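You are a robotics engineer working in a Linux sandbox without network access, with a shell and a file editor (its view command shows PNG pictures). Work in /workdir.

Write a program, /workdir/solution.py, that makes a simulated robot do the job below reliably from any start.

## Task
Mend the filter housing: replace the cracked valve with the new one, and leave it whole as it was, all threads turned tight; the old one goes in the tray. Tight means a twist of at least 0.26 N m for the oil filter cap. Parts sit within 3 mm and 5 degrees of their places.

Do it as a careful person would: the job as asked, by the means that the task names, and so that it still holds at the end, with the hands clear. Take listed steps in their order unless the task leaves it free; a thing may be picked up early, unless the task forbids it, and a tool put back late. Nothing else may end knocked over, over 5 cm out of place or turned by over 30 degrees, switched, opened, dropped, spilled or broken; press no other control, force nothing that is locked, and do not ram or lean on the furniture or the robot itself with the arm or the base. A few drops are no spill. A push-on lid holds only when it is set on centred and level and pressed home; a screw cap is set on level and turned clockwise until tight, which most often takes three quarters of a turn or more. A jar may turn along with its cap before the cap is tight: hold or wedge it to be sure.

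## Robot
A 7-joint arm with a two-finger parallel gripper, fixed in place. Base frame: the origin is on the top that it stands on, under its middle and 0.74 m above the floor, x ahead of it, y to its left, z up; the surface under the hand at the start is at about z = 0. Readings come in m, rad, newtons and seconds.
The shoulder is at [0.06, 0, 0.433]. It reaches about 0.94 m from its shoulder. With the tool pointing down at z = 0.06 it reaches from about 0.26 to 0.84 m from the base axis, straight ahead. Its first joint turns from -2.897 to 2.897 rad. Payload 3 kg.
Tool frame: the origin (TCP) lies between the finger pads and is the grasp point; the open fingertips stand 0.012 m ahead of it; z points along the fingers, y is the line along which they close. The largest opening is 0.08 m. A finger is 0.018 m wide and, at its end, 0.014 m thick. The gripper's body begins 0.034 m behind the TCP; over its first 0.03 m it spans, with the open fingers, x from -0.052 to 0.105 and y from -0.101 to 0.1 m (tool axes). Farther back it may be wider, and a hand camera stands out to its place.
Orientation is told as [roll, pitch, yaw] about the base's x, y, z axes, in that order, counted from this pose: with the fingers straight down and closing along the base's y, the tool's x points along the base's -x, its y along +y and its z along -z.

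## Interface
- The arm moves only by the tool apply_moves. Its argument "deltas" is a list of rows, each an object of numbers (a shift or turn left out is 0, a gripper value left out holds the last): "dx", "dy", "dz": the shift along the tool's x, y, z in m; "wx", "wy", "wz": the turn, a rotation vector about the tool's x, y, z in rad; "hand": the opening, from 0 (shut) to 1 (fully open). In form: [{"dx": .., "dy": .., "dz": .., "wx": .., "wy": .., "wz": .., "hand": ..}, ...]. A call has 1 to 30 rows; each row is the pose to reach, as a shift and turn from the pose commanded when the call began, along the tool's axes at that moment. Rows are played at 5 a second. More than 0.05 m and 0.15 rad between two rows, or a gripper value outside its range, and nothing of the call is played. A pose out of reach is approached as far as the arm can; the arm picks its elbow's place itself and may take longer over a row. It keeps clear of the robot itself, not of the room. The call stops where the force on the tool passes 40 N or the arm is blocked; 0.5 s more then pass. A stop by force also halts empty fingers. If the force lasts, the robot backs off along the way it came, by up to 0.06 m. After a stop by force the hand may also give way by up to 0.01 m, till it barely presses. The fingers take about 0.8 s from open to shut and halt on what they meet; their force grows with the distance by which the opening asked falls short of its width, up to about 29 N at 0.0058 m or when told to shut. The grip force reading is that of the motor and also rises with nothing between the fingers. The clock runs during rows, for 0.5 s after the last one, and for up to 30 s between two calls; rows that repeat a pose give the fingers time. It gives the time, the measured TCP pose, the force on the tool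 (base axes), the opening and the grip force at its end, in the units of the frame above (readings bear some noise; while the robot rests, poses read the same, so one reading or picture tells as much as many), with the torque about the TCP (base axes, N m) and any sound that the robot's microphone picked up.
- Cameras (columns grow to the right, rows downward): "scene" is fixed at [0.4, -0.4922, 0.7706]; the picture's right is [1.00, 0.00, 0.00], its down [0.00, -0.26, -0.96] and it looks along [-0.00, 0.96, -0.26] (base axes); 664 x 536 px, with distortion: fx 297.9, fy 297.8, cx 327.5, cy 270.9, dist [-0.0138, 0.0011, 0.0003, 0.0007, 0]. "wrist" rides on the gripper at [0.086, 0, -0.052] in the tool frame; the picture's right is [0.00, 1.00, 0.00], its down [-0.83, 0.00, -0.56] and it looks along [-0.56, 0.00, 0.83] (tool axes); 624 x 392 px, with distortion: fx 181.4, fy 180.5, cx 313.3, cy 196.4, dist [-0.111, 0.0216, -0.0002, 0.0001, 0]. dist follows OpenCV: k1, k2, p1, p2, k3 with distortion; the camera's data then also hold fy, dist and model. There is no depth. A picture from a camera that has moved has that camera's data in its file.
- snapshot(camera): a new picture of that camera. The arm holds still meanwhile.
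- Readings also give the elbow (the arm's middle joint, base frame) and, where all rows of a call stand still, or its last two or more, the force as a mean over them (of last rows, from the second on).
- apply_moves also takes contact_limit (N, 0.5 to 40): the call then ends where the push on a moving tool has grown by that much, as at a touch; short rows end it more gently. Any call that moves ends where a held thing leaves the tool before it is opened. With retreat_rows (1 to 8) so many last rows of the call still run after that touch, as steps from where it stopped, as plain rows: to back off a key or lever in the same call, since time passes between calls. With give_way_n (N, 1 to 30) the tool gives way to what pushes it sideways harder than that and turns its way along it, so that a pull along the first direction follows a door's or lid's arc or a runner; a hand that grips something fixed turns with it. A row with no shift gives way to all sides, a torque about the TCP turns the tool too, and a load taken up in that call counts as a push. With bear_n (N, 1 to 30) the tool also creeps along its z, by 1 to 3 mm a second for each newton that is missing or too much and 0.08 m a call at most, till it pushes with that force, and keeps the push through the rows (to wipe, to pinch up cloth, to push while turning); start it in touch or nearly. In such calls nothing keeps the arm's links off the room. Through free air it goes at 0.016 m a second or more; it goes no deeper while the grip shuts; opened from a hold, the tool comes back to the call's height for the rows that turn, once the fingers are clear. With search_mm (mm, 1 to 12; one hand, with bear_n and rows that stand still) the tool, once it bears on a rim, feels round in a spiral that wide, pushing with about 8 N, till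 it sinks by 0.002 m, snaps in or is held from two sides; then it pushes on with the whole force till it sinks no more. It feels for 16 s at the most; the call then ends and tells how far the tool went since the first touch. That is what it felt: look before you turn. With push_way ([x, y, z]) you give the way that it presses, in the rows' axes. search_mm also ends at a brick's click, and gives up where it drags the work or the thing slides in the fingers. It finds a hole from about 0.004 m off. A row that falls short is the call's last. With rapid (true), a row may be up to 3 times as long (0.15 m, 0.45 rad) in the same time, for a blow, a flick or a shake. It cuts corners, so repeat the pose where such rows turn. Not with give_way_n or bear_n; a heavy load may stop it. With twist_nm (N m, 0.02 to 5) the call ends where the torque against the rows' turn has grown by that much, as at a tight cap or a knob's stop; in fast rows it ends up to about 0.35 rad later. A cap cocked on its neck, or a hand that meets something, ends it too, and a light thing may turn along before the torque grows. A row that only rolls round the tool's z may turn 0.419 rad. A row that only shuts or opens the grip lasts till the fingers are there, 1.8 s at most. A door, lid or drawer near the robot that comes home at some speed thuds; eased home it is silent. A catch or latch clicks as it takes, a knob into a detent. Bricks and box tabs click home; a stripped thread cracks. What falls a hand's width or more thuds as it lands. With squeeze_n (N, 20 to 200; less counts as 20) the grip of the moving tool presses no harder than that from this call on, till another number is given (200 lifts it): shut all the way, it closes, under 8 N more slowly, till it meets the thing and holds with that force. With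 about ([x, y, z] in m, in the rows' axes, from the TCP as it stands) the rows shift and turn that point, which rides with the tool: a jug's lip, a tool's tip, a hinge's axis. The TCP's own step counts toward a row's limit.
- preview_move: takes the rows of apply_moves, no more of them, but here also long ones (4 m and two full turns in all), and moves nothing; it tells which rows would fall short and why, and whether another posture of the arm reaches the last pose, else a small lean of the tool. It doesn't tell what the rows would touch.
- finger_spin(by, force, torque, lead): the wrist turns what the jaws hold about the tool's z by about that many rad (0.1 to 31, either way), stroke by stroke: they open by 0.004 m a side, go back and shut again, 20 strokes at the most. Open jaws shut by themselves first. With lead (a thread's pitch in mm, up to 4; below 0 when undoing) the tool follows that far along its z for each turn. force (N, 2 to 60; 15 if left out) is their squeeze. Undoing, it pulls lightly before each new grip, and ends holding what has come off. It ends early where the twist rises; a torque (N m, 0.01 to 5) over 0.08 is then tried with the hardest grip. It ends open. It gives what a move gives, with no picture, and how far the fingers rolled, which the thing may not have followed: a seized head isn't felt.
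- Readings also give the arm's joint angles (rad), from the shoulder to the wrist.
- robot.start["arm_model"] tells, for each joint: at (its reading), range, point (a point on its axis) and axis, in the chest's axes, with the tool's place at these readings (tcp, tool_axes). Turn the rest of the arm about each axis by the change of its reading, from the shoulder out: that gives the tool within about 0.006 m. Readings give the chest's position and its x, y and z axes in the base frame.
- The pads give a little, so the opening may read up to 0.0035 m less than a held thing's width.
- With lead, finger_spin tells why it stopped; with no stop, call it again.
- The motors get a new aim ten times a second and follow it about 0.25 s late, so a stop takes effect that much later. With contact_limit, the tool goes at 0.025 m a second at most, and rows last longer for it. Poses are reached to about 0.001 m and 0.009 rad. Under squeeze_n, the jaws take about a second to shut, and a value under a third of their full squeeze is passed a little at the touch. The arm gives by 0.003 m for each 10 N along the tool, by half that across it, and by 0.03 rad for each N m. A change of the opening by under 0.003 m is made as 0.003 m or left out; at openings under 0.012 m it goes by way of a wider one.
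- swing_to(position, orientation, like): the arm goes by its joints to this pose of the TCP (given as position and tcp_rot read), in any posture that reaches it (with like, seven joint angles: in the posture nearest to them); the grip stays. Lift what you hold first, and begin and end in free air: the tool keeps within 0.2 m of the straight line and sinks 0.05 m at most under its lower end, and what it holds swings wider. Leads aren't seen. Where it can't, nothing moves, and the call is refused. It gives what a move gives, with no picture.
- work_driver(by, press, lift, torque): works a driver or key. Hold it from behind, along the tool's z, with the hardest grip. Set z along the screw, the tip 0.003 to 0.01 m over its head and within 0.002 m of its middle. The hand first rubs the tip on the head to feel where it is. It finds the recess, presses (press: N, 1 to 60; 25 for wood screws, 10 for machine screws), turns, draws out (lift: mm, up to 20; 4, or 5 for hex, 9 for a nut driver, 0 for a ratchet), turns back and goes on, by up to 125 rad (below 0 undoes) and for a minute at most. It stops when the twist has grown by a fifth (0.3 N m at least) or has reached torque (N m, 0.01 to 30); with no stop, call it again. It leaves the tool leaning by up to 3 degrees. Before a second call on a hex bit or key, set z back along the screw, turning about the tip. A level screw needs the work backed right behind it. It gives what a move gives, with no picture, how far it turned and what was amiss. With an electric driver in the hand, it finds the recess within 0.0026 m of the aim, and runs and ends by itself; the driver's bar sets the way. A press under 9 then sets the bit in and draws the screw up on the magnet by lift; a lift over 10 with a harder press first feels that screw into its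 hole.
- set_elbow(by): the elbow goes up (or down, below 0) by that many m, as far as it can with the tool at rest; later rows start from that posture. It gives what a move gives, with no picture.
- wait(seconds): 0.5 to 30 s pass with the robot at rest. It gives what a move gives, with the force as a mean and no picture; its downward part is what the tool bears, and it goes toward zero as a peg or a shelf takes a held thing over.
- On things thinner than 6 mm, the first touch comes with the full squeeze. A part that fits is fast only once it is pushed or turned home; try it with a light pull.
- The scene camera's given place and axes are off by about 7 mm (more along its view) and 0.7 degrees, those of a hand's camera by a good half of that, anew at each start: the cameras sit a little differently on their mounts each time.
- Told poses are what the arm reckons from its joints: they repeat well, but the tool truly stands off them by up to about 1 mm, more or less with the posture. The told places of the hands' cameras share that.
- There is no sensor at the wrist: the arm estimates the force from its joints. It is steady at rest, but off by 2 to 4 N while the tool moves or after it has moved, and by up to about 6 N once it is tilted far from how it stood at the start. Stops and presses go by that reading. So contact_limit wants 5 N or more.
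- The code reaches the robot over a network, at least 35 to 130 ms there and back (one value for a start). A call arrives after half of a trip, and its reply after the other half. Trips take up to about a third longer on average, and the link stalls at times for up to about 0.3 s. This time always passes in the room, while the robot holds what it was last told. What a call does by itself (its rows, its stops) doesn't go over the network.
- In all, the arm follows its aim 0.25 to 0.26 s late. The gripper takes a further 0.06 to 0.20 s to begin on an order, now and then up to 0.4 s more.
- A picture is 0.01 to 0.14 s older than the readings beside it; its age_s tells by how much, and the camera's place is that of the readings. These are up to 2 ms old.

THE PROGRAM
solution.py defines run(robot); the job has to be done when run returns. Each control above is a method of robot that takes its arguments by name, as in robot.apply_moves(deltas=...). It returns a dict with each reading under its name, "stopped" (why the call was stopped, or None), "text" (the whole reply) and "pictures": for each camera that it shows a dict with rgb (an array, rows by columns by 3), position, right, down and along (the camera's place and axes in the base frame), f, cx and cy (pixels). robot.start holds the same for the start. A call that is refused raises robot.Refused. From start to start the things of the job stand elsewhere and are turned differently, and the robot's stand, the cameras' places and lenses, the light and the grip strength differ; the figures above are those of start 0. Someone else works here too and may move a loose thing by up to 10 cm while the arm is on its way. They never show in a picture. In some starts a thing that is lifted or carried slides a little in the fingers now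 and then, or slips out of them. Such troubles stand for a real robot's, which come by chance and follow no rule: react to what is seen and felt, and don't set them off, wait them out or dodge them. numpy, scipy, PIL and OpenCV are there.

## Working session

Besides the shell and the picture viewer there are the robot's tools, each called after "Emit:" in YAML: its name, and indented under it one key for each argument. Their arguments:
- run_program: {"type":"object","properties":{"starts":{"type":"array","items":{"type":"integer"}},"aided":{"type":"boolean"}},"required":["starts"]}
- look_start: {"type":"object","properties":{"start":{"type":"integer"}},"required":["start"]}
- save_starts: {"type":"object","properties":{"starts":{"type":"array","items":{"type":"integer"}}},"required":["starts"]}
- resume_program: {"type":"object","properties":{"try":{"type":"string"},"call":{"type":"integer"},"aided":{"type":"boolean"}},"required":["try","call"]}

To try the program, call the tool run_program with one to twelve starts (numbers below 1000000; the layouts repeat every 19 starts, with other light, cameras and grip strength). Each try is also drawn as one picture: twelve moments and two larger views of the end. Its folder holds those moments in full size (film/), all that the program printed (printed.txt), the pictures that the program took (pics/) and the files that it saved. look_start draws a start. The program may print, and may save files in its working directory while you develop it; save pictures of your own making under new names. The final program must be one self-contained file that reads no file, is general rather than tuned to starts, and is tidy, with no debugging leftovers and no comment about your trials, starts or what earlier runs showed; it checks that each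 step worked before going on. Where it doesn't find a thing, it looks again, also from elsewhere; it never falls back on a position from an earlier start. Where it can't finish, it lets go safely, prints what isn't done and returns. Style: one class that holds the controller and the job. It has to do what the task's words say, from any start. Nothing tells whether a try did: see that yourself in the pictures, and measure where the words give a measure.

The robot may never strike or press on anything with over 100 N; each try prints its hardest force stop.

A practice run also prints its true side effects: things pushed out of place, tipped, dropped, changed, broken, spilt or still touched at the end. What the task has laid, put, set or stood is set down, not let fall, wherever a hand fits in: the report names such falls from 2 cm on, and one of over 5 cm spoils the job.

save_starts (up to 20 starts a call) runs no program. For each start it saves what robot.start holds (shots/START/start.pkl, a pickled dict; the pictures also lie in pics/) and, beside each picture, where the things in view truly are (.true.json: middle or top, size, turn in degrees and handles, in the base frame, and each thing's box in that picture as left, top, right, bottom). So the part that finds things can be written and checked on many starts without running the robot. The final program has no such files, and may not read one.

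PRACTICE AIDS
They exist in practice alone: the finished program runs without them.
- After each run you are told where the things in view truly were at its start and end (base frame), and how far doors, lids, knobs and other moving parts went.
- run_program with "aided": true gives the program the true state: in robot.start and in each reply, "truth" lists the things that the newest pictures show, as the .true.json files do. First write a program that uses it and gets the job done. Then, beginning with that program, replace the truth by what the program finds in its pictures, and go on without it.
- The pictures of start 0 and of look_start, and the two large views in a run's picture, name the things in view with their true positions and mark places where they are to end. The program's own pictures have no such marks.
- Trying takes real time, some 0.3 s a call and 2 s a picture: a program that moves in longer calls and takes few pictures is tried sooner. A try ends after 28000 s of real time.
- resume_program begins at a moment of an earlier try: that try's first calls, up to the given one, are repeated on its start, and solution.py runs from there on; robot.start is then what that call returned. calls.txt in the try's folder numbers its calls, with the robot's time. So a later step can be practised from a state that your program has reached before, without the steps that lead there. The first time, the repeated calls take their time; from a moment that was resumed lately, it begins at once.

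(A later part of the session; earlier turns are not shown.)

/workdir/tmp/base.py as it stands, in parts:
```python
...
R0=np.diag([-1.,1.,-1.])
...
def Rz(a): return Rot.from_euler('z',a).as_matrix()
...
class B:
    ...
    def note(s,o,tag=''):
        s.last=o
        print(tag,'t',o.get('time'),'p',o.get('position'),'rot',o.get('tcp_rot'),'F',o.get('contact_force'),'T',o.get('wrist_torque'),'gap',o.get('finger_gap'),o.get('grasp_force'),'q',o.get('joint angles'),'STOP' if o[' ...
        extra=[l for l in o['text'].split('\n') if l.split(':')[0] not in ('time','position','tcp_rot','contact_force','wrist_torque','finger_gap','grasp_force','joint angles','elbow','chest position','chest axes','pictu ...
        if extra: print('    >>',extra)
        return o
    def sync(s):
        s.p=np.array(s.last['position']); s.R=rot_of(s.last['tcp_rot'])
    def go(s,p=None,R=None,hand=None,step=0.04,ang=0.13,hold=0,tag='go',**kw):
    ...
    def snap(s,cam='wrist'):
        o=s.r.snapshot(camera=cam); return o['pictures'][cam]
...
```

Emit:
run_program:
  starts: [2]
  aided: true

```text
start 2: the program ran to its end; ended at 20 s after 21 calls; force stops 0; side effects: none; picture: runs/003_start2/film.png
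truly, at the start (base frame, m): new valve middle [0.303, 0.553, 0.013], turned 11.0 degrees; oil filter cap middle [0.3, 0.364, 0.106], turned 45.0 degrees; scrap tray top [0.576, 0.485, 0.004], turned 45.0 degrees; leaflet middle [0.131, 0.602, 0.133], turned 44.0 degrees; valve holder middle [0.463, 0.569, 0.01], turned 45.0 degrees
truly, at the end (base frame, m): new valve middle [0.303, 0.553, 0.013], turned 11.0 degrees; oil filter cap middle [0.3, 0.364, 0.106], turned 45.0 degrees; scrap tray top [0.576, 0.485, 0.004], turned 45.0 degrees; leaflet middle [0.131, 0.602, 0.133], turned 44.0 degrees; valve holder middle [0.463, 0.569, 0.01], turned 45.0 degrees; tray middle [0.576, 0.485, 0.014], turned 45.0 degrees
 -0.035, 0.764, 0.225]  
    >> ["joints allow a turn about the tool's z of: [1.92, -4.014]"]
go t 5.2 p [0.144, 0.4201, 0.2694] rot [-0.003, -0.199, 2.358] F [0.7, -1.4, -0.8] T [0.11, 0.23, -0.02] gap 0.08 0.0 q [1.485, -0.089, -0.126, 2.691, 0.36, 0.45, -1.316]  
    >> ["joints allow a turn about the tool's z of: [3.316, -2.269]"]
go t 6.7 p [0.23, 0.5055, 0.2698] rot [0.0, -0.199, 2.356] F [0.6, -2.3, -0.3] T [0.03, 0.14, -0.12] gap 0.08 0.0 q [1.473, 0.183, -0.248, 2.325, 0.41, 0.592, -1.463]  
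    >> ["joints allow a turn about the tool's z of: [3.665, -2.269]"]
go t 7.9 p [0.3145, 0.5907, 0.27] rot [0.003, -0.199, 2.358] F [-0.6, -3.2, -1.1] T [0.38, -0.03, -0.11] gap 0.08 0.0 q [1.347, 0.464, -0.234, 1.888, 0.421, 0.778, -1.515]  
    >> ["joints allow a turn about the tool's z of: [3.84, -2.967]"]
go t 11.1 p [0.3, 0.3636, 0.3301] rot [0.0, 0.0, 0.782] F [0.2, -1.2, 0.2] T [0.1, 0.18, 0.06] gap 0.08 0.1 q [1.499, -0.209, -0.518, 2.564, -0.15, 0.766, 0.316]  
    >> ["joints allow a turn about the tool's z of: [1.745, -4.538]"]
go t 12.5 p [0.3005, 0.3631, 0.1902] rot [0.0, 0.002, 0.785] F [-0.8, -1.2, -0.9] T [-0.04, -0.02, -0.08] gap 0.08 0.0 q [1.466, 0.202, -0.436, 2.604, 0.243, 0.365, 0.024]  
    >> ["joints allow a turn about the tool's z of: [2.618, -4.538]"]
go t 13.5 p [0.335, 0.3989, 0.1898] rot [-0.002, 0.003, 0.787] F [-0.3, -2.7, 0.3] T [0.26, 0.1, -0.11] gap 0.08 0.0 q [1.449, 0.311, -0.44, 2.436, 0.309, 0.443, -0.04]  
    >> ["joints allow a turn about the tool's z of: [2.618, -4.538]"]
go t 15.4 p [0.4625, 0.5688, 0.19] rot [-0.001, 0.004, 0.785] F [0.4, -2.3, -0.1] T [0.05, 0.14, -0.11] gap 0.08 0.1 q [1.258, 0.799, -0.365, 1.574, 0.349, 0.838, -0.028]  
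    >> ["joints allow a turn about the tool's z of: [2.269, -4.189]"]
go t 16.7 p [0.484, 0.5897, 0.0804] rot [0.0, 0.002, 0.785] F [1.3, -1.7, 0.2] T [-0.1, 0.21, -0.08] gap 0.08 0.2 q [1.183, 1.105, -0.312, 1.311, 0.398, 0.789, -0.035]  
    >> ["joints allow a turn about the tool's z of: [2.269, -4.189]"]
go t 18.1 p [0.4623, 0.569, 0.1897] rot [0.0, 0.0, 0.785] F [0.3, -1.1, -1.1] T [0.17, 0.11, 0.01] gap 0.08 0.0 q [1.251, 0.794, -0.353, 1.58, 0.342, 0.827, -0.024]  
    >> ["joints allow a turn about the tool's z of: [2.269, -4.189]"]
go t 19.5 p [0.3201, 0.5694, 0.19] rot [-0.002, -0.002, 0.785] F [0.3, -3.3, 1.0] T [0.24, 0.15, -0.07] gap 0.08 0.0 q [1.485, 0.609, -0.356, 1.913, 0.321, 0.674, 0.152]  
    >> ["joints allow a turn about the tool's z of: [2.269, -4.538]"]
```

```bash
cd /workdir; ls runs/003_start2 runs/003_start2/pics; head -c 2500 runs/003_start2/printed.txt; cat > tmp/sheet.py <<'E'
import sys, cv2, numpy as np
# usage: sheet.py out cols scale [crop x0,y0,x1,y1 | -] files...
out,cols,sc,crop=sys.argv[1],int(sys.argv[2]),float(sys.argv[3]),sys.argv[4]
ims=[]
for f in sys.argv[5:]:
    im=cv2.imread(f)
    if crop!='-':
        x0,y0,x1,y1=map(int,crop.split(',')); im=im[y0:y1,x0:x1]
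    im=cv2.resize(im,None,fx=sc,fy=sc,interpolation=cv2.INTER_CUBIC if sc>1 else cv2.INTER_AREA)
    p=f.split('/'); lab=(p[1] if len(p)>2 else '')+' '+p[-1][:-4]
    cv2.putText(im,lab,(3,14),0,0.45,(0,255,0),1); ims.append(im)
H=max(i.shape[0] for i in ims);W=max(i.shape[1] for i in ims)
ims=[np.pad(i,((0,H-i.shape[0]),(0,W-i.shape[1]),(0,0))) for i in ims]
while len(ims)%cols: ims.append(np.zeros_like(ims[0]))
cv2.imwrite(out,np.vstack([np.hstack(ims[r:r+cols]) for r in range(0,len(ims),cols)]))
E
python3 tmp/sheet.py tmp/a.png 2 1.5 - $(ls runs/003_start2/pics/*wrist.png | sed -n 3,6p)
```

```text
runs/003_start2:
calls.txt
film
film.png
pics
printed.txt
solution.py

runs/003_start2/pics:
000_scene.json
000_scene.png
000_wrist.json
000_wrist.png
002_wrist.json
002_wrist.png
005_wrist.json
005_wrist.png
007_wrist.json
007_wrist.png
009_wrist.json
009_wrist.png
013_wrist.json
013_wrist.png
015_wrist.json
015_wrist.png
017_wrist.json
017_wrist.png
020_wrist.json
020_wrist.png
023_wrist.json
023_wrist.png
024_scene.json
024_scene.png
dict_keys(['stopped', 'text', 'time', 'position', 'tcp_rot', 'contact_force', 'wrist_torque', 'finger_gap', 'grasp_force', 'joint angles', 'elbow', 'chest position', 'chest axes', 'truth', 'pictures', 'arm_model'])
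[{'name': 'new valve', 'centre': [0.303, 0.553, 0.013], 'size': [0.032, 0.032, 0.1], 'yaw': 11.0, 'tilt': 94, 'foot_top_z': [-0.009, 0.036]}, {'name': 'oil filter cap', 'centre': [0.3, 0.364, 0.106], 'size': [0.078, 0.078, 0.116], 'yaw': 45.0, 'tilt': 0, 'foot_top_z': [0.048, 0.164]}, {'name': 'scrap tray', 'top': [0.576, 0.485, 0.004], 'size': [0.164, 0.114], 'yaw': 45.0}, {'name': 'leaflet', 'centre': [0.131, 0.602, 0.133], 'size': [0.42, 0.193, 0.265], 'yaw': 44.0, 'tilt': 0, 'foot_top_z': [0.0, 0.265]}, {'name': 'valve holder', 'centre': [0.463, 0.569, 0.01], 'size': [0.12, 0.06, 0.02], 'yaw': 45.0, 'tilt': 0, 'foot_top_z': [0.0, 0.02]}]
go t 2.0 p [0.3004, 0.3635, 0.33] rot [-0.001, 0.004, 0.787] F [-1.5, -2.0, -0.2] T [0.16, -0.11, -0.13] gap 0.08 0.0 q [1.117, -0.183, -0.133, 2.562, -0.035, 0.764, 0.225]  
    >> ["joints allow a turn about the tool's z of: [1.92, -4.014]"]
go t 5.2 p [0.144, 0.4201, 0.2694] rot [-0.003, -0.199, 2.358] F [0.7, -1.4, -0.8] T [0.11, 0.23, -0.02] gap 0.08 0.0 q [1.485, -0.089, -0.126, 2.691, 0.36, 0.45, -1.316]  
    >> ["joints allow a turn about the tool's z of: [3.316, -2.269]"]
go t 6.7 p [0.23, 0.5055, 0.2698] rot [0.0, -0.199, 2.356] F [0.6, -2.3, -0.3] T [0.03, 0.14, -0.12] gap 0.08 0.0 q [1.473, 0.183, -0.248, 2.325, 0.41, 0.592, -1.463]  
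    >> ["joints allow a turn about the tool's z of: [3.665, -2.269]"]
go t 7.9 p [0.3145, 0.5907, 0.27] rot [0.003, -0.199, 2.358] F [-0.6, -3.2, -1.1] T [0.38, -0.03, -0.11] gap 0.08 0.0 q [1.347, 0.464, -0.234, 1.888, 0.421, 0.778, -1.515]  
    >> ["joints allow a turn about the tool's z of: [3.84, -2.967]"]
go t 11.1 p [0.3, 0.3636, 0.3301] rot [0.0, 0.0, 0.782] F [0.2, -1.2, 0.2] T [0.1, 0.18, 0.06] gap 0.08 0.1 q [1.499, -0.209, -0.518, 2.564, -0.15, 0.766, 0.316]  
    >> ["joints allow a turn about the tool's z of: [1.745, -4.538]"]
go t 12.5 p [0.3005, 0.3631, 0.1902] rot [0.0, 0.002, 0.785] F [-0.8, -1.2, -0.9] T [-0.04, -0.02, -0.08] gap 0.08 0.0 q [1.466, 0.202, -0.436, 2.604, 0.243, 0.365, 0.024]  
    >> ["joints allow a turn about the tool's z of: [2.618, -4.538]"]
go t 13.5 p [0.335, 0.3989, 0.1898] rot [-0.002, 0.003, 0.787] F [-0.3, -2.7, 0.3] T [0.26, 0.1, -0.11] gap 0.08 0.0 q [1.449, 0.311, -0.44, 2.436, 0.309, 0.443, -0.04]  
    >> ["joints a
```

View /workdir/tmp/a.png

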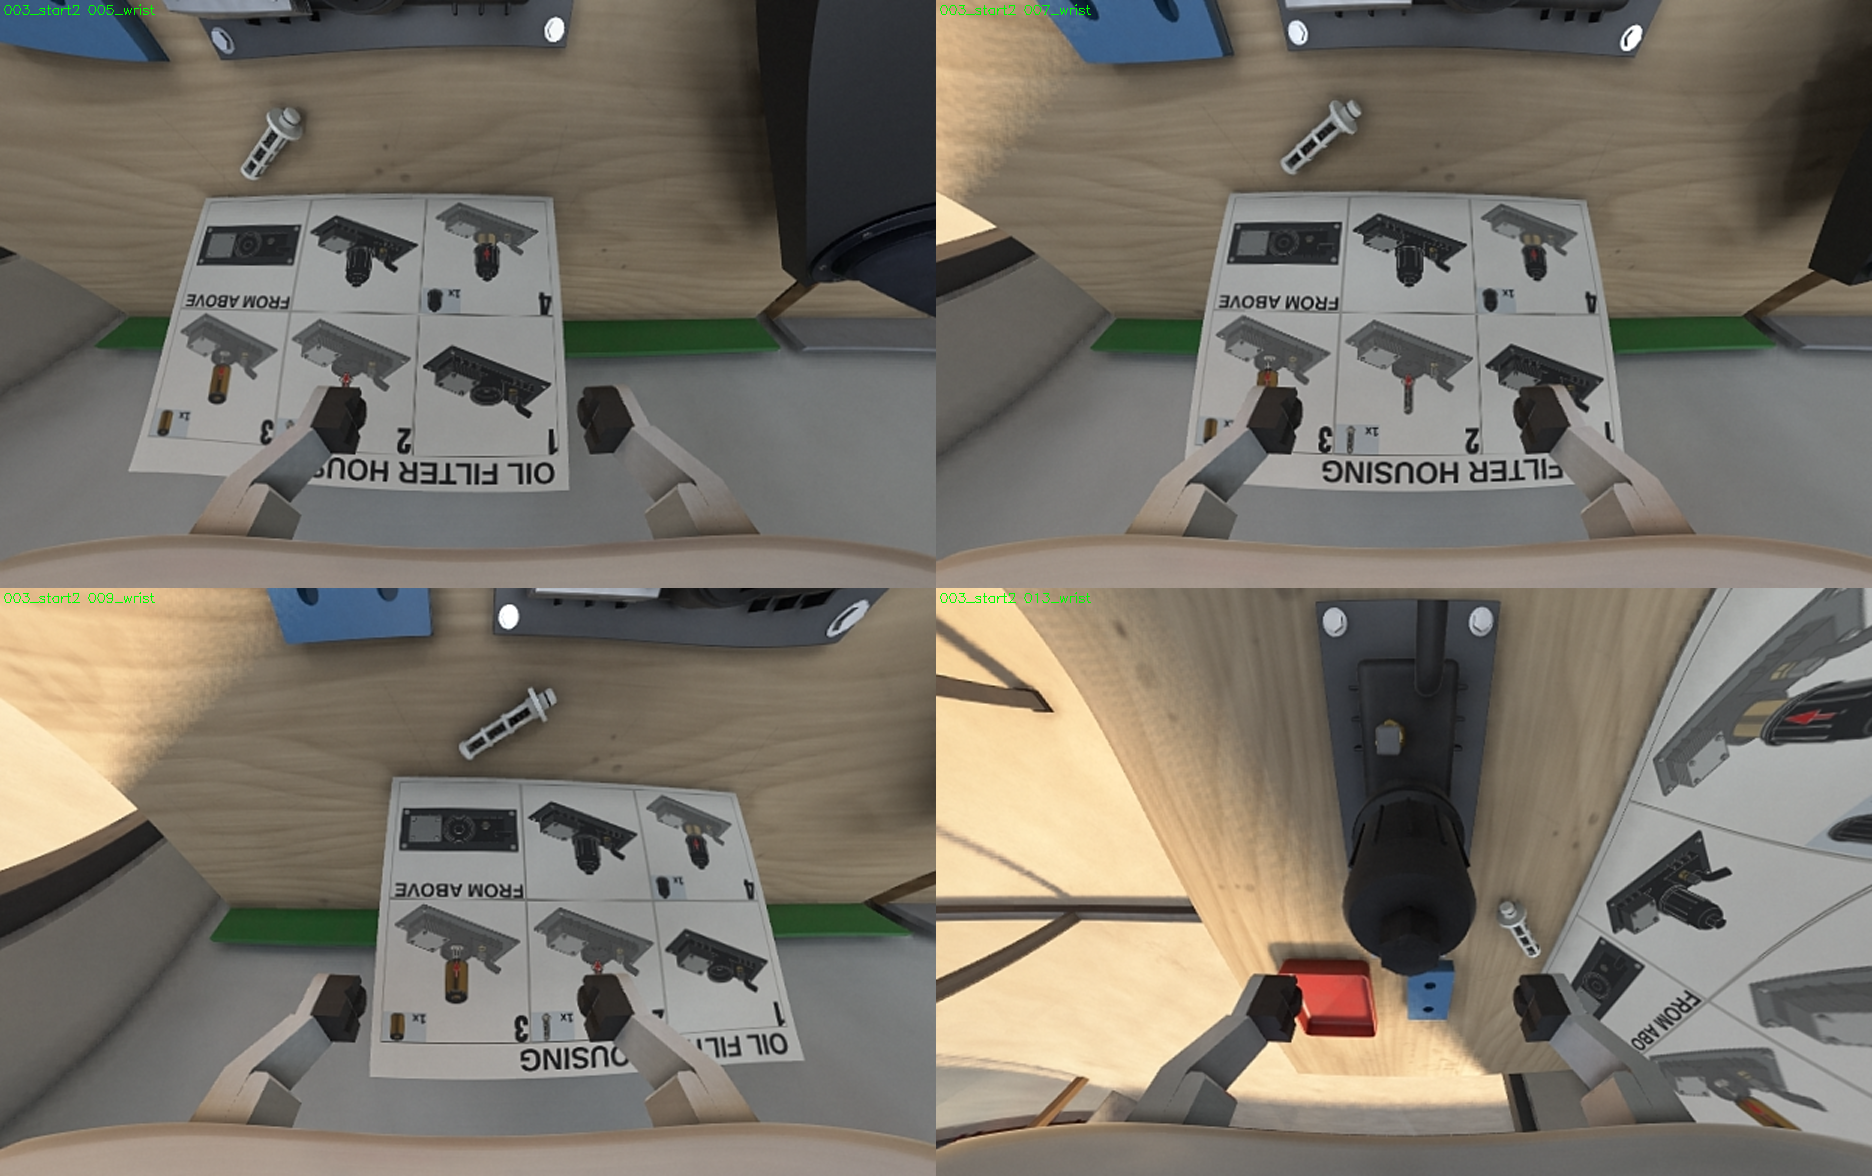

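```bash
cd /workdir; python3 tmp/sheet.py tmp/a.png 2 1.4 - $(ls runs/003_start2/pics/*wrist.png | sed -n 7,10p); cat runs/003_start2/calls.txt | cut -c1-150 | head -30
```

```text
1 2.0 s apply_moves
2 2.0 s snapshot
3 5.2 s apply_moves
4 5.3 s snapshot
5 6.7 s apply_moves
6 6.7 s snapshot
7 7.9 s apply_moves
8 8.0 s snapshot
9 11.1 s apply_moves
10 12.5 s apply_moves
11 12.6 s snapshot
12 13.5 s apply_moves
13 13.6 s snapshot
14 15.4 s apply_moves
15 15.4 s snapshot
16 16.7 s apply_moves
17 16.8 s snapshot
18 18.1 s apply_moves
19 19.5 s apply_moves
20 19.5 s snapshot
21 19.6 s snapshot
```

View /workdir/tmp/a.png

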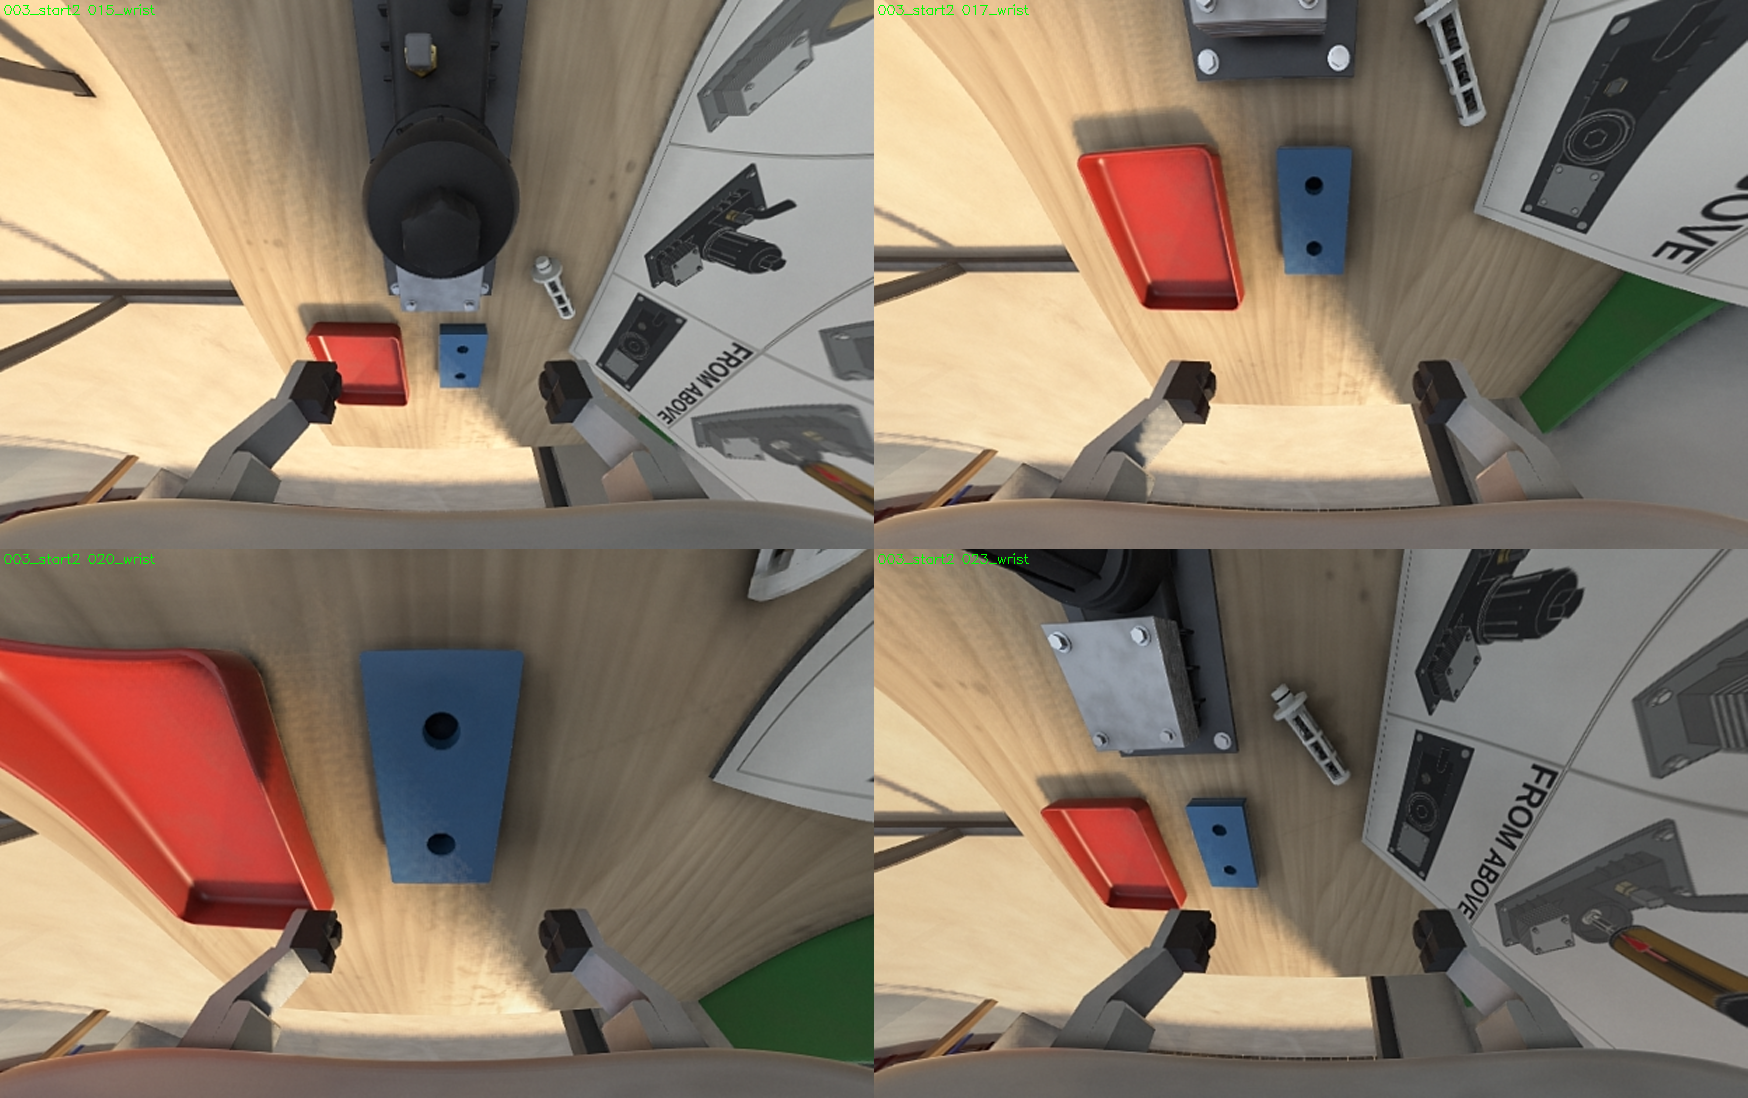

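```bash
cd /workdir; cat > tmp/cam.py <<'E'
import numpy as np, cv2, json
def load(f):
    d=json.load(open(f.replace('.png','.json'))); d['rgb']=cv2.imread(f)[:,:,::-1].copy(); return d
def KD(c): return np.array([[c['f'],0,c['cx']],[0,c['fy'],c['cy']],[0,0,1.]]),np.array(c['dist'],float)
def CR(c): return np.c_[c['right'],c['down'],c['along']]
def proj(c,P):
    K,D=KD(c); X=(np.atleast_2d(P)-c['position'])@CR(c)
    return cv2.projectPoints(X.reshape(-1,1,3),np.zeros(3),np.zeros(3),K,D)[0].reshape(-1,2)
def ray(c,uv):
    K,D=KD(c); x=cv2.undistortPointsIter(np.array(uv,float).reshape(-1,1,2),K,D,None,None,(3,50,1e-9)).reshape(-1,2)
    r=np.c_[x,np.ones(len(x))]@CR(c).T; return r/np.linalg.norm(r,axis=1)[:,None]
def onz(c,uv,z):
    r=ray(c,uv); p=np.array(c['position']); return p+r*((z-p[2])/r[:,2])[:,None]
def ortho(c,o,ex,ey,w,h,res):
    # plane patch; o centre; ex right; ey up
    xs=(np.arange(int(w/res))+.5)*res-w/2; ys=h/2-(np.arange(int(h/res))+.5)*res
    P=np.array(o)+xs[None,:,None]*np.array(ex)+ys[:,None,None]*np.array(ey)
    uv=proj(c,P.reshape(-1,3)).reshape(len(ys),len(xs),2).astype(np.float32)
    return cv2.remap(c['rgb'],uv[...,0],uv[...,1],cv2.INTER_CUBIC)
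def grid(im,res,step=0.01,gam=1.0):
    im=(255*(im/255.)**gam).astype(np.uint8); h,w=im.shape[:2]; o=im.copy()
    for k in range(-60,61):
        x=int(round(w/2+k*step/res)); y=int(round(h/2+k*step/res)); col=(255,0,0) if k==0 else (0,255,255) if k%5==0 else (0,200,0)
        cv2.line(o,(x,0),(x,h),col,1); cv2.line(o,(0,y),(w,y),col,1)
    return cv2.addWeighted(im,.75,o,.25,0)
def save(f,im): cv2.imwrite(f,im[:,:,::-1])
E
cat > tmp/t.py <<'E'
import sys; sys.path.insert(0,'tmp')
from cam import *
u=np.array([1,1,0])/2**.5; v=np.array([-1,1,0])/2**.5; z=np.array([0,0,1.])
d='runs/003_start2/pics/'
a=grid(ortho(load(d+'002_wrist.png'),[.3,.364,.01],u,v,.36,.15,.00025),.00025,gam=.7)
b=[grid(ortho(load(d+'015_wrist.png'),[.3,.364,.164],u,v,.12,.12,.00025),.00025,gam=.5),
 grid(ortho(load(d+'009_wrist.png'),[.303,.553,.013],[np.cos(1.75),np.sin(1.75),0],[-np.sin(1.75),np.cos(1.75),0],.12,.12,.00025),.00025,gam=.8),
 grid(ortho(load(d+'020_wrist.png'),[.463,.569,.02],u,v,.12,.12,.00025),.00025,gam=.8)]
save('tmp/a.png',np.vstack([a,np.hstack(b)]))
E
python3 tmp/t.py
```

```text
(no output)
```

View /workdir/tmp/a.png

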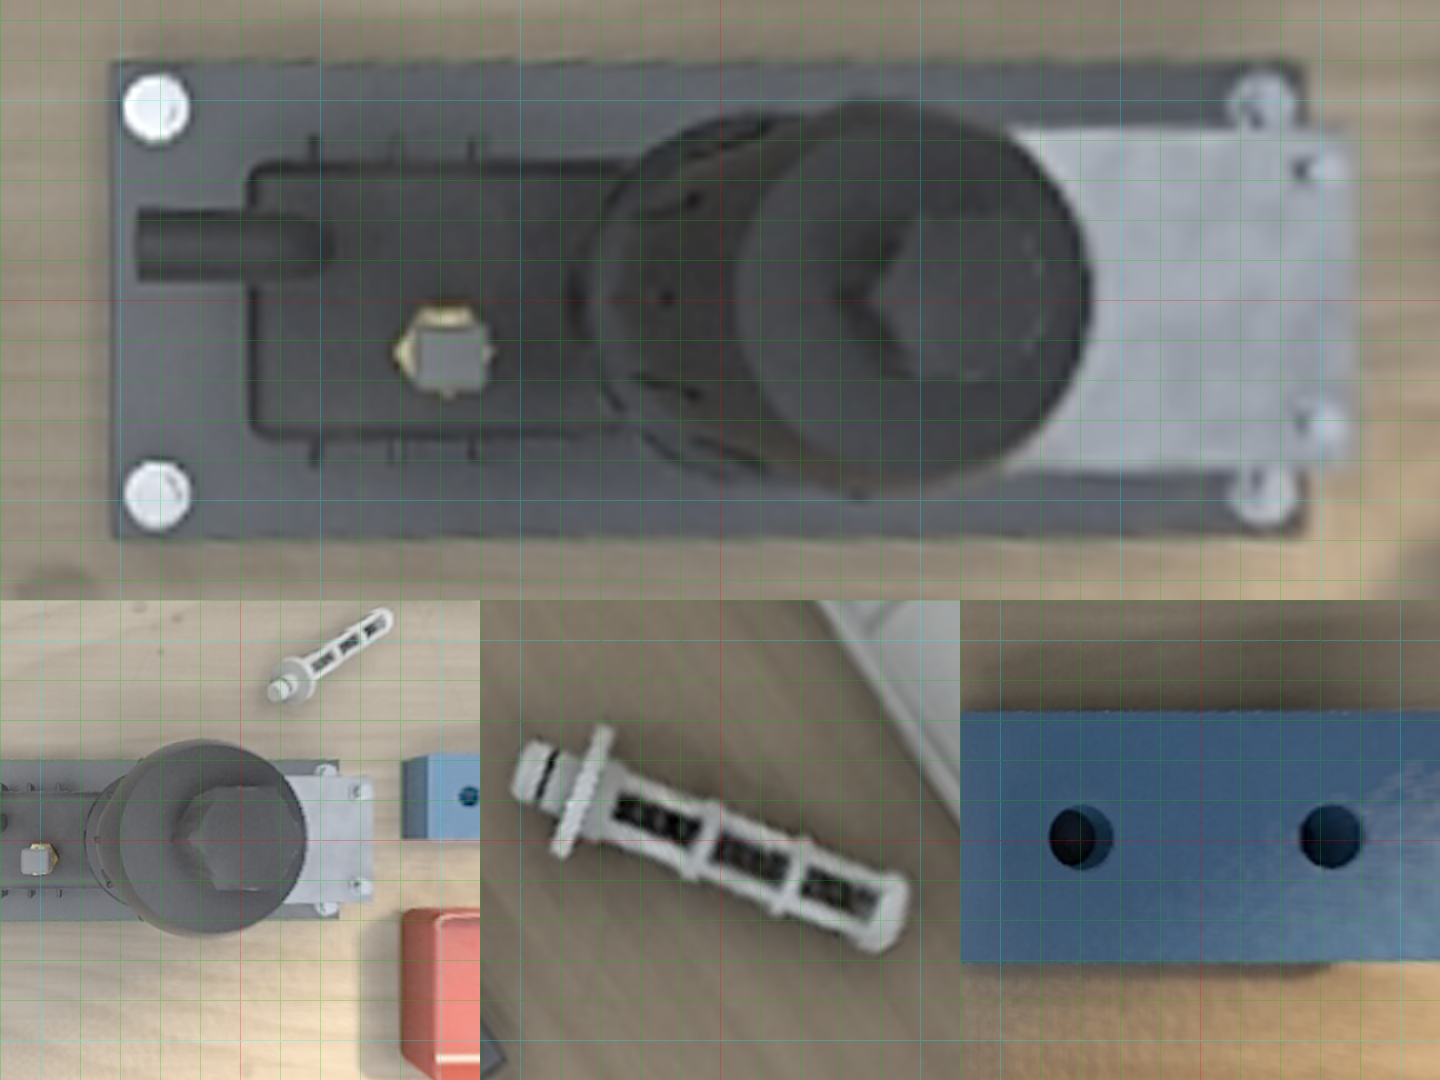

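```bash
cd /workdir; sed -i "s/'chest axes','pictures')/'chest axes','pictures','truth',\"joints allow a turn about the tool's z of\")/" tmp/base.py; cat > tmp/e2.py <<'E'
def run(robot):
    b=B(robot)
    c=np.array([0.3,0.364,0]); W=Rz(np.radians(45))
    P=lambda u,v,z: c+W@np.array([u,v,z])
    b.go(P(0,0,0.30),W@R0)
    b.go(P(0,0,0.18),W@R0,hand=0.5)
    b.go(P(0,0,0.14),W@R0,contact_limit=6)
    b.go(b.p+[0,0,0.002],W@R0)
    b.snap()
    b.go(hand=0,hold=2)
    b.snap()
    for k in range(3):
        o=b.note(robot.finger_spin(by=-6.28,force=40,lead=-3),'spin'); b.sync()
        print(o.keys())
        o=robot.snapshot(camera='wrist'); print([t for t in o['truth'] if 'cap' in t['name']])
        if o['finger_gap']<0.026: break
    b.snap('scene')
E
cat tmp/base.py tmp/e2.py > solution.py
```

```text
(no output)
```

Emit:
run_program:
  starts: [2]
  aided: true

```text
start 2: the program crashed; ended at 40 s after 9 calls; force stops 0; side effects: none; picture: runs/004_start2/film.png
truly, at the start (base frame, m): new valve middle [0.303, 0.553, 0.013], turned 11.0 degrees; oil filter cap middle [0.3, 0.364, 0.106], turned 45.0 degrees; scrap tray top [0.576, 0.485, 0.004], turned 45.0 degrees; leaflet middle [0.131, 0.602, 0.133], turned 44.0 degrees; valve holder middle [0.463, 0.569, 0.01], turned 45.0 degrees
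truly, at the end (base frame, m): new valve middle [0.303, 0.553, 0.013], turned 11.0 degrees; oil filter cap middle [0.3, 0.364, 0.109], turned 45.0 degrees; scrap tray top [0.576, 0.485, 0.004], turned 45.0 degrees; leaflet middle [0.131, 0.602, 0.133], turned 44.0 degrees; valve holder middle [0.463, 0.569, 0.01], turned 45.0 degrees; tray middle [0.576, 0.485, 0.014], turned 45.0 degrees
go t 2.0 p [0.3004, 0.3641, 0.2999] rot [0.006, 0.004, 0.787] F [-1.7, -2.2, -0.4] T [0.16, -0.09, -0.12] gap 0.08 0.0 q [1.11, -0.117, -0.126, 2.587, -0.014, 0.674, 0.208]  
go t 3.1 p [0.3002, 0.3641, 0.1802] rot [0.0, 0.0, 0.785] F [0.3, -0.7, 0.7] T [-0.1, 0.11, -0.09] gap 0.0399 0.0 q [1.086, 0.213, -0.087, 2.604, 0.058, 0.326, 0.159]  
go t 4.9 p [0.2999, 0.3641, 0.1586] rot [0.0, -0.002, 0.785] F [0.3, -1.8, 0.8] T [0.06, 0.2, 0.06] gap 0.0399 0.1 q [1.11, 0.281, -0.101, 2.594, 0.103, 0.269, 0.127] STOP stopped in row 1: the force on the tool changed by as much as was asked; the commanded pose now lies on the row's line, as far along as the tool got
    >> ["stopped in row 1: the force on the tool changed by as much as was asked; the commanded pose now lies on the row's line, as far along as the tool got"]
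go t 5.7 p [0.3, 0.3638, 0.1605] rot [0.0, -0.002, 0.787] F [0.5, -1.9, -0.4] T [0.08, 0.18, -0.01] gap 0.0399 0.1 q [1.11, 0.274, -0.101, 2.595, 0.103, 0.272, 0.127]  
go t 7.3 p [0.3001, 0.3637, 0.1604] rot [0.0, -0.001, 0.785] F [1.1, -2.1, -0.2] T [0.05, 0.16, -0.02] gap 0.0235 42.4 q [1.11, 0.276, -0.101, 2.595, 0.103, 0.272, 0.126]  
    >> ['mean force: [0.85, -2.08, -0.25]']
spin t 39.6 p [0.3004, 0.364, 0.163] rot [0.004, -0.003, -2.365] F [1.2, -1.6, -0.8] T [0.19, 0.31, 0.09] gap 0.0376 0.1 q [0.26, 0.347, 0.618, 2.56, -0.607, 0.358, -2.492]  
    >> ['mean force: [1.15, -1.76, -0.85]', 'fingers rolled: -6.283', 'strokes: 4']
dict_keys(['stopped', 'text', 'time', 'position', 'tcp_rot', 'contact_force', 'mean force', 'wrist_torque', 'finger_gap', 'grasp_force', 'joint angles', 'elbow', 'chest position', 'chest axes', 'fingers rolled', 'strokes', 'truth', 'pictures'])
[{'name': 'oil filter cap', 'centre': [0.3, 0.364, 0.109], 'size': [0.078, 0.078, 0.116], 'yaw': 45.0, 'tilt': 0, 'foot_top_z': [0.051, 0.167]}]
Traceback (most recent call last):
  File "solution.py", line 58, in run
    if o['finger_gap']<0.026: break
       ~^^^^^^^^^^^^^^
KeyError: 'finger_gap'
```

```bash
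cd /workdir; cat runs/004_start2/calls.txt; cat > tmp/e2.py <<'E'
def run(robot):
    b=B(robot)
    c=np.array([0.3,0.364,0]); W=Rz(np.radians(45))
    P=lambda u,v,z: c+W@np.array([u,v,z])
    for k in range(4):
        o=b.note(robot.finger_spin(by=-3.14,force=40,lead=-3),'spin'); b.sync()
        s=robot.snapshot(camera='wrist'); print([t for t in s['truth'] if 'cap' in t['name']])
        if o['finger_gap']<0.026: break
    b.snap('scene')
E
cat tmp/base.py tmp/e2.py > solution.py
```

```text
1 2.0 s apply_moves
2 3.1 s apply_moves
3 4.9 s apply_moves
4 5.7 s apply_moves
5 5.7 s snapshot
6 7.3 s apply_moves
7 7.4 s snapshot
8 39.6 s finger_spin
9 39.6 s snapshot
```

Emit:
resume_program:
  try: "004_start2"
  call: 8
  aided: true

```text
start 2: the program ran to its end; ended at 133 s after 9 calls; force stops 0; side effects: none; picture: runs/005_start2/film.png
truly, at the start (base frame, m): new valve middle [0.303, 0.553, 0.013], turned 11.0 degrees; oil filter cap middle [0.3, 0.364, 0.106], turned 45.0 degrees; scrap tray top [0.576, 0.485, 0.004], turned 45.0 degrees; leaflet middle [0.131, 0.602, 0.133], turned 44.0 degrees; valve holder middle [0.463, 0.569, 0.01], turned 45.0 degrees
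truly, at the end (base frame, m): new valve middle [0.303, 0.553, 0.013], turned 11.0 degrees; oil filter cap middle [0.3, 0.365, 0.115], turned 46.0 degrees; scrap tray top [0.576, 0.485, 0.004], turned 45.0 degrees; leaflet middle [0.131, 0.602, 0.133], turned 44.0 degrees; valve holder middle [0.463, 0.569, 0.01], turned 45.0 degrees; tray middle [0.576, 0.485, 0.014], turned 45.0 degrees
spin t 58.3 p [0.3004, 0.3642, 0.1642] rot [0.009, -0.003, -1.316] F [0.7, -2.8, -1.3] T [0.29, 0.33, 0.1] gap 0.0376 0.0 q [0.002, 0.442, 0.845, 2.532, -0.867, 0.443, -3.356]  
    >> ['mean force: [0.74, -2.83, -1.26]', 'fingers rolled: -3.142', 'strokes: 2']
[{'name': 'oil filter cap', 'centre': [0.3, 0.364, 0.111], 'size': [0.078, 0.078, 0.116], 'yaw': -135.0, 'tilt': 0, 'foot_top_z': [0.053, 0.169]}]
spin t 86.2 p [0.3009, 0.3642, 0.1658] rot [0.007, 0.012, -1.311] F [0.1, -1.9, 0.3] T [0.03, 0.21, -0.18] gap 0.0376 0.0 q [-0.07, 0.471, 0.901, 2.534, -0.918, 0.456, -3.337]  
    >> ['mean force: [0.21, -1.93, 0.15]', 'fingers rolled: -3.142', 'strokes: 3']
[{'name': 'oil filter cap', 'centre': [0.3, 0.364, 0.112], 'size': [0.078, 0.078, 0.116], 'yaw': 45.0, 'tilt': 0, 'foot_top_z': [0.054, 0.17]}]
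spin t 114.5 p [0.3006, 0.3644, 0.1674] rot [-0.016, 0.01, -1.3] F [0.8, -0.4, -0.2] T [-0.08, 0.16, 0.0] gap 0.0376 0.0 q [-0.138, 0.513, 0.967, 2.52, -0.932, 0.508, -3.349]  
    >> ['mean force: [0.66, -0.46, -0.11]', 'fingers rolled: -3.142', 'strokes: 3']
[{'name': 'oil filter cap', 'centre': [0.3, 0.364, 0.114], 'size': [0.078, 0.078, 0.116], 'yaw': -135.0, 'tilt': 0, 'foot_top_z': [0.056, 0.172]}]
spin t 133.1 p [0.3016, 0.3636, 0.1693] rot [-0.016, 0.005, -1.302] F [0.6, -0.6, 1.0] T [-0.01, 0.14, -0.05] gap 0.0376 0.0 q [-0.173, 0.531, 1.002, 2.517, -0.955, 0.536, -3.335]  
    >> ['mean force: [0.51, -0.59, 0.88]', 'fingers rolled: -3.142', 'strokes: 2']
[{'name': 'oil filter cap', 'centre': [0.3, 0.365, 0.115], 'size': [0.078, 0.078, 0.116], 'yaw': 46.0, 'tilt': 0, 'foot_top_z': [0.057, 0.173]}]
```

```bash
cd /workdir; cat runs/005_start2/calls.txt | tail -3; cat > tmp/e2.py <<'E'
def run(robot):
    b=B(robot)
    for k in range(4):
        o=b.note(robot.finger_spin(by=-3.14,force=40,lead=-3),'spin'); b.sync()
        s=robot.snapshot(camera='wrist'); print([t for t in s['truth'] if 'cap' in t['name']])
        if o['finger_gap']<0.03: break
    b.go(hand=0,hold=2)
    b.go(b.p+[0,0,0.02],contact_limit=10)
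    b.go(b.p+[0,0,0.11],contact_limit=10)
    b.note(robot.wait(seconds=0.5))
    b.snap(); print(robot.snapshot(camera='scene')['truth'])
E
cat tmp/base.py tmp/e2.py > solution.py
```

```text
15 133.1 s finger_spin
16 133.1 s snapshot
17 133.2 s snapshot
```

Emit:
resume_program:
  try: "005_start2"
  call: 16
  aided: true

```text
start 2: the program ran to its end; ended at 159 s after 8 calls; force stops 0; side effects: filter cap is still touched; picture: runs/006_start2/film.png
truly, at the start (base frame, m): new valve middle [0.303, 0.553, 0.013], turned 11.0 degrees; oil filter cap middle [0.3, 0.364, 0.106], turned 45.0 degrees; scrap tray top [0.576, 0.485, 0.004], turned 45.0 degrees; leaflet middle [0.131, 0.602, 0.133], turned 44.0 degrees; valve holder middle [0.463, 0.569, 0.01], turned 45.0 degrees
truly, at the end (base frame, m): oil filter element middle [0.3, 0.364, 0.092], turned 45.0 degrees; new valve middle [0.303, 0.553, 0.013], turned 11.0 degrees; oil filter cap middle [0.302, 0.364, 0.253], turned -134.0 degrees; cracked valve middle [0.3, 0.364, 0.078], turned 45.0 degrees; scrap tray top [0.576, 0.485, 0.004], turned 45.0 degrees; leaflet middle [0.131, 0.602, 0.133], turned 44.0 degrees; valve holder middle [0.463, 0.569, 0.01], turned 45.0 degrees; tray middle [0.576, 0.485, 0.014], turned 45.0 degrees
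spin t 150.6 p [0.3034, 0.3635, 0.1759] rot [-0.016, 0.01, -1.302] F [-0.3, -1.1, -1.5] T [0.14, 0.13, -0.15] gap 0.0235 41.9 q [-0.222, 0.538, 1.049, 2.52, -0.956, 0.555, -3.341] STOP it has come off its thread and is still held
    >> ['fingers rolled: -3.142', 'strokes: 2', 'stopped: it has come off its thread and is still held']
[{'name': 'oil filter cap', 'centre': [0.302, 0.364, 0.122], 'size': [0.078, 0.078, 0.116], 'yaw': -134.0, 'tilt': 2, 'foot_top_z': [0.062, 0.182]}]
go t 151.8 p [0.3034, 0.3635, 0.1759] rot [-0.016, 0.01, -1.302] F [-0.2, -1.1, -1.2] T [0.15, 0.13, -0.16] gap 0.0235 41.9 q [-0.222, 0.538, 1.049, 2.52, -0.956, 0.555, -3.341]  
    >> ['mean force: [-0.12, -1.04, -1.34]']
go t 153.2 p [0.3035, 0.3638, 0.196] rot [-0.016, 0.01, -1.3] F [0.9, -3.0, -0.8] T [0.2, 0.24, -0.13] gap 0.0235 42.5 q [-0.307, 0.501, 1.152, 2.536, -0.881, 0.581, -3.391]  
go t 158.2 p [0.3039, 0.3636, 0.3066] rot [-0.016, 0.009, -1.302] F [0.5, -0.8, -3.1] T [-0.06, 0.16, -0.16] gap 0.0235 42.3 q [-0.798, 0.607, 1.754, 2.524, -0.764, 0.911, -3.454]  
 t 159.2 p [0.3036, 0.3635, 0.3062] rot [-0.016, 0.009, -1.302] F [0.6, -0.8, -3.2] T [-0.06, 0.17, -0.16] gap 0.0235 42.0 q [-0.798, 0.607, 1.752, 2.524, -0.764, 0.911, -3.454]  
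    >> ['mean force: [0.51, -0.87, -3.09]']
[{'name': 'oil filter element', 'centre': [0.3, 0.364, 0.092], 'size': [0.054, 0.054, 0.092], 'yaw': 45.0, 'tilt': 0, 'foot_top_z': [0.046, 0.138]}, {'name': 'new valve', 'centre': [0.303, 0.553, 0.013], 'size': [0.032, 0.032, 0.1], 'yaw': 11.0, 'tilt': 94, 'foot_top_z': [-0.009, 0.036]}, {'name': 'oil filter cap', 'centre': [0.302, 0.364, 0.253], 'size': [0.078, 0.078, 0.116], 'yaw': -134.0, 'tilt': 2, 'foot_top_z': [0.193, 0.312]}, {'name': 'cracked valve', 'centre': [0.3, 0.364, 0.078], 'size': [0.032, 0.032, 0.1], 'yaw': 45.0, 'tilt': 0, 'foot_top_z': [0.028, 0.128]}, {'name': 'scrap tray', 'top': [0.576, 0.485, 0.004], 'size': [0.164, 0.114], 'yaw': 45.0}, {'name': 'leaflet', 'centre': [0.131, 0.602, 0.133], 'size': [0.42, 0.193, 0.265], 'yaw': 44.0, 'tilt': 0, 'foot_top_z': [0.0, 0.265]}, {'name': 'valve holder', 'centre': [0.463, 0.569, 0.01], 'size': [0.12, 0.06, 0.02], 'yaw': 45.0, 'tilt': 0, 'foot_top_z': [0.0, 0.02]}, {'name': 'tray', 'centre': [0.576, 0.485, 0.014], 'size': [0.17, 0.12, 0.028], 'yaw': 45.0, 'tilt': 0, 'foot_top_z': [0.0, 0.028]}]
```

```bash
cd /workdir; ls runs/006_start2/pics runs/006_start2/film; python3 tmp/sheet.py tmp/a.png 2 1.2 - $(ls runs/006_start2/pics/*.png | tail -2)
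```

```text
runs/006_start2/film:
00_7s.png
01_40s.png
02_58s.png
03_58s.png
04_86s.png
05_114s.png
06_133s.png
07_151s.png
08_159s.png
09_159s.png
10_159s.png
11_159s.png

runs/006_start2/pics:
025_wrist.json
025_wrist.png
028_wrist.json
028_wrist.png
034_wrist.json
034_wrist.png
035_scene.json
035_scene.png
```

View /workdir/tmp/a.png

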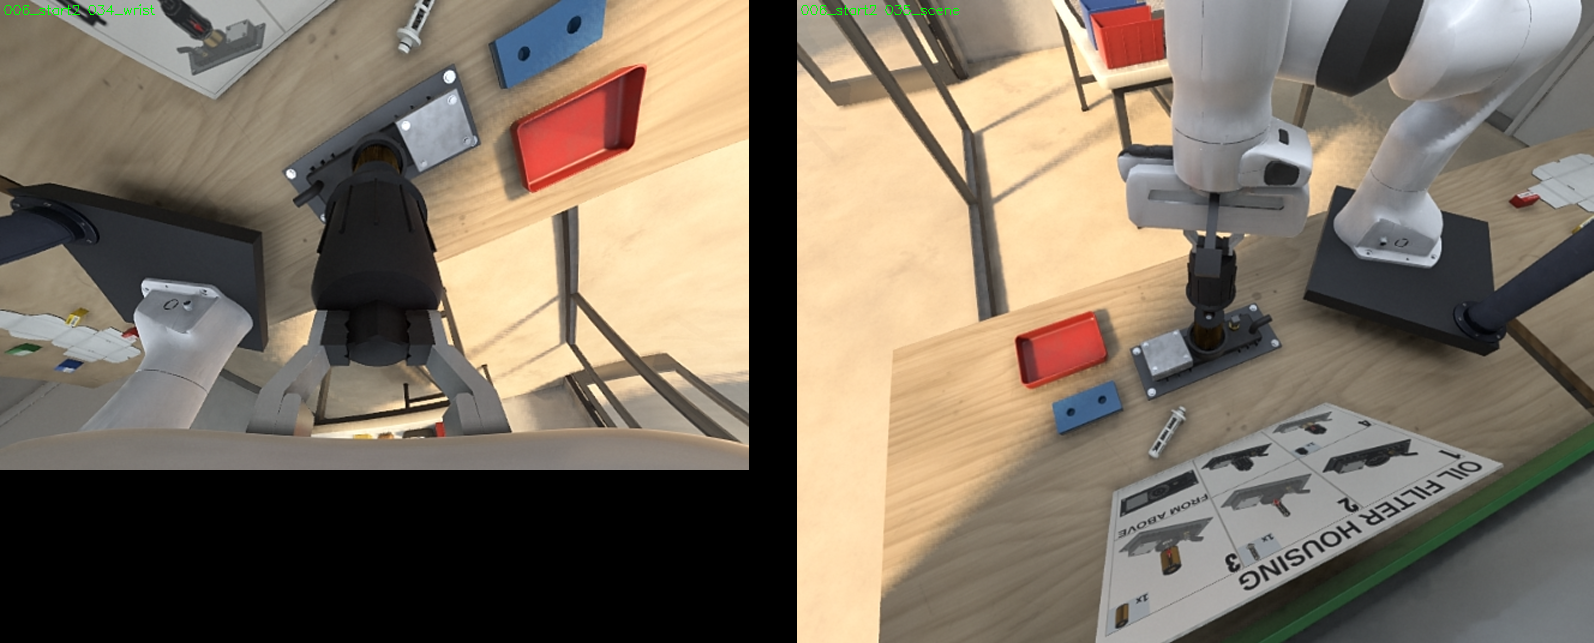

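```bash
cd /workdir; cat runs/006_start2/calls.txt | tail -3; cat >> tmp/base.py <<'E'
def tr(robot,*names):
    s=robot.snapshot(camera='wrist')
    for t in s['truth']:
        if any(n in t['name'] for n in names): print('   TRUE',t['name'],t.get('centre'),t['yaw'],t.get('tilt'),t.get('foot_top_z'))
    return {t['name']:t for t in s['truth']}
E
cat > tmp/e2.py <<'E'
def run(robot):
    b=B(robot)
    c=np.array([0.3,0.364,0]); W=Rz(np.radians(45))
    P=lambda u,v,z: c+W@np.array([u,v,z])
    b.go(P(0,0,0.33),W@R0)
    b.note(robot.swing_to(position=list(P(-0.07,-0.12,0.3)),orientation=[0,0,0.785],like=[0.7,0,0,2.6,0,0.6,0]),'swing'); b.sync()
    b.go(P(-0.07,-0.12,0.13),W@R0)
    b.go(P(-0.07,-0.12,0.10),W@R0,contact_limit=6)
    b.go(hand=1,hold=2)
    b.go(P(-0.07,-0.12,0.2),W@R0); tr(robot,'cap')
    b.go(P(0.03,0,0.2),W@R0); tr(robot,'elem','crack')
    b.go(P(0.0,0,0.16),W@R0); tr(robot,'elem','crack')
    b.go(P(0.0,0,0.12),W@R0,contact_limit=6)
    b.go(hand=0,hold=2,squeeze_n=25); tr(robot,'elem','crack')
    b.go(P(0.0,0,0.14),W@R0,step=0.005);tr(robot,'elem','crack')
    b.go(P(0.0,0,0.23),W@R0,step=0.02);tr(robot,'elem','crack')
    b.go(P(0.06,-0.12,0.23),W@R0)
    b.go(P(0.06,-0.12,0.09),W@R0)
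    b.go(P(0.06,-0.12,0.06),W@R0,contact_limit=6)
    b.go(hand=1,hold=2)
    b.go(P(0.06,-0.12,0.2),W@R0);tr(robot,'elem','crack')
    b.go(P(0.0,0,0.15),W@R0);tr(robot,'elem','crack')
E
cat tmp/base.py tmp/e2.py > solution.py
```

```text
22 159.2 s wait
23 159.3 s snapshot
24 159.3 s snapshot
```

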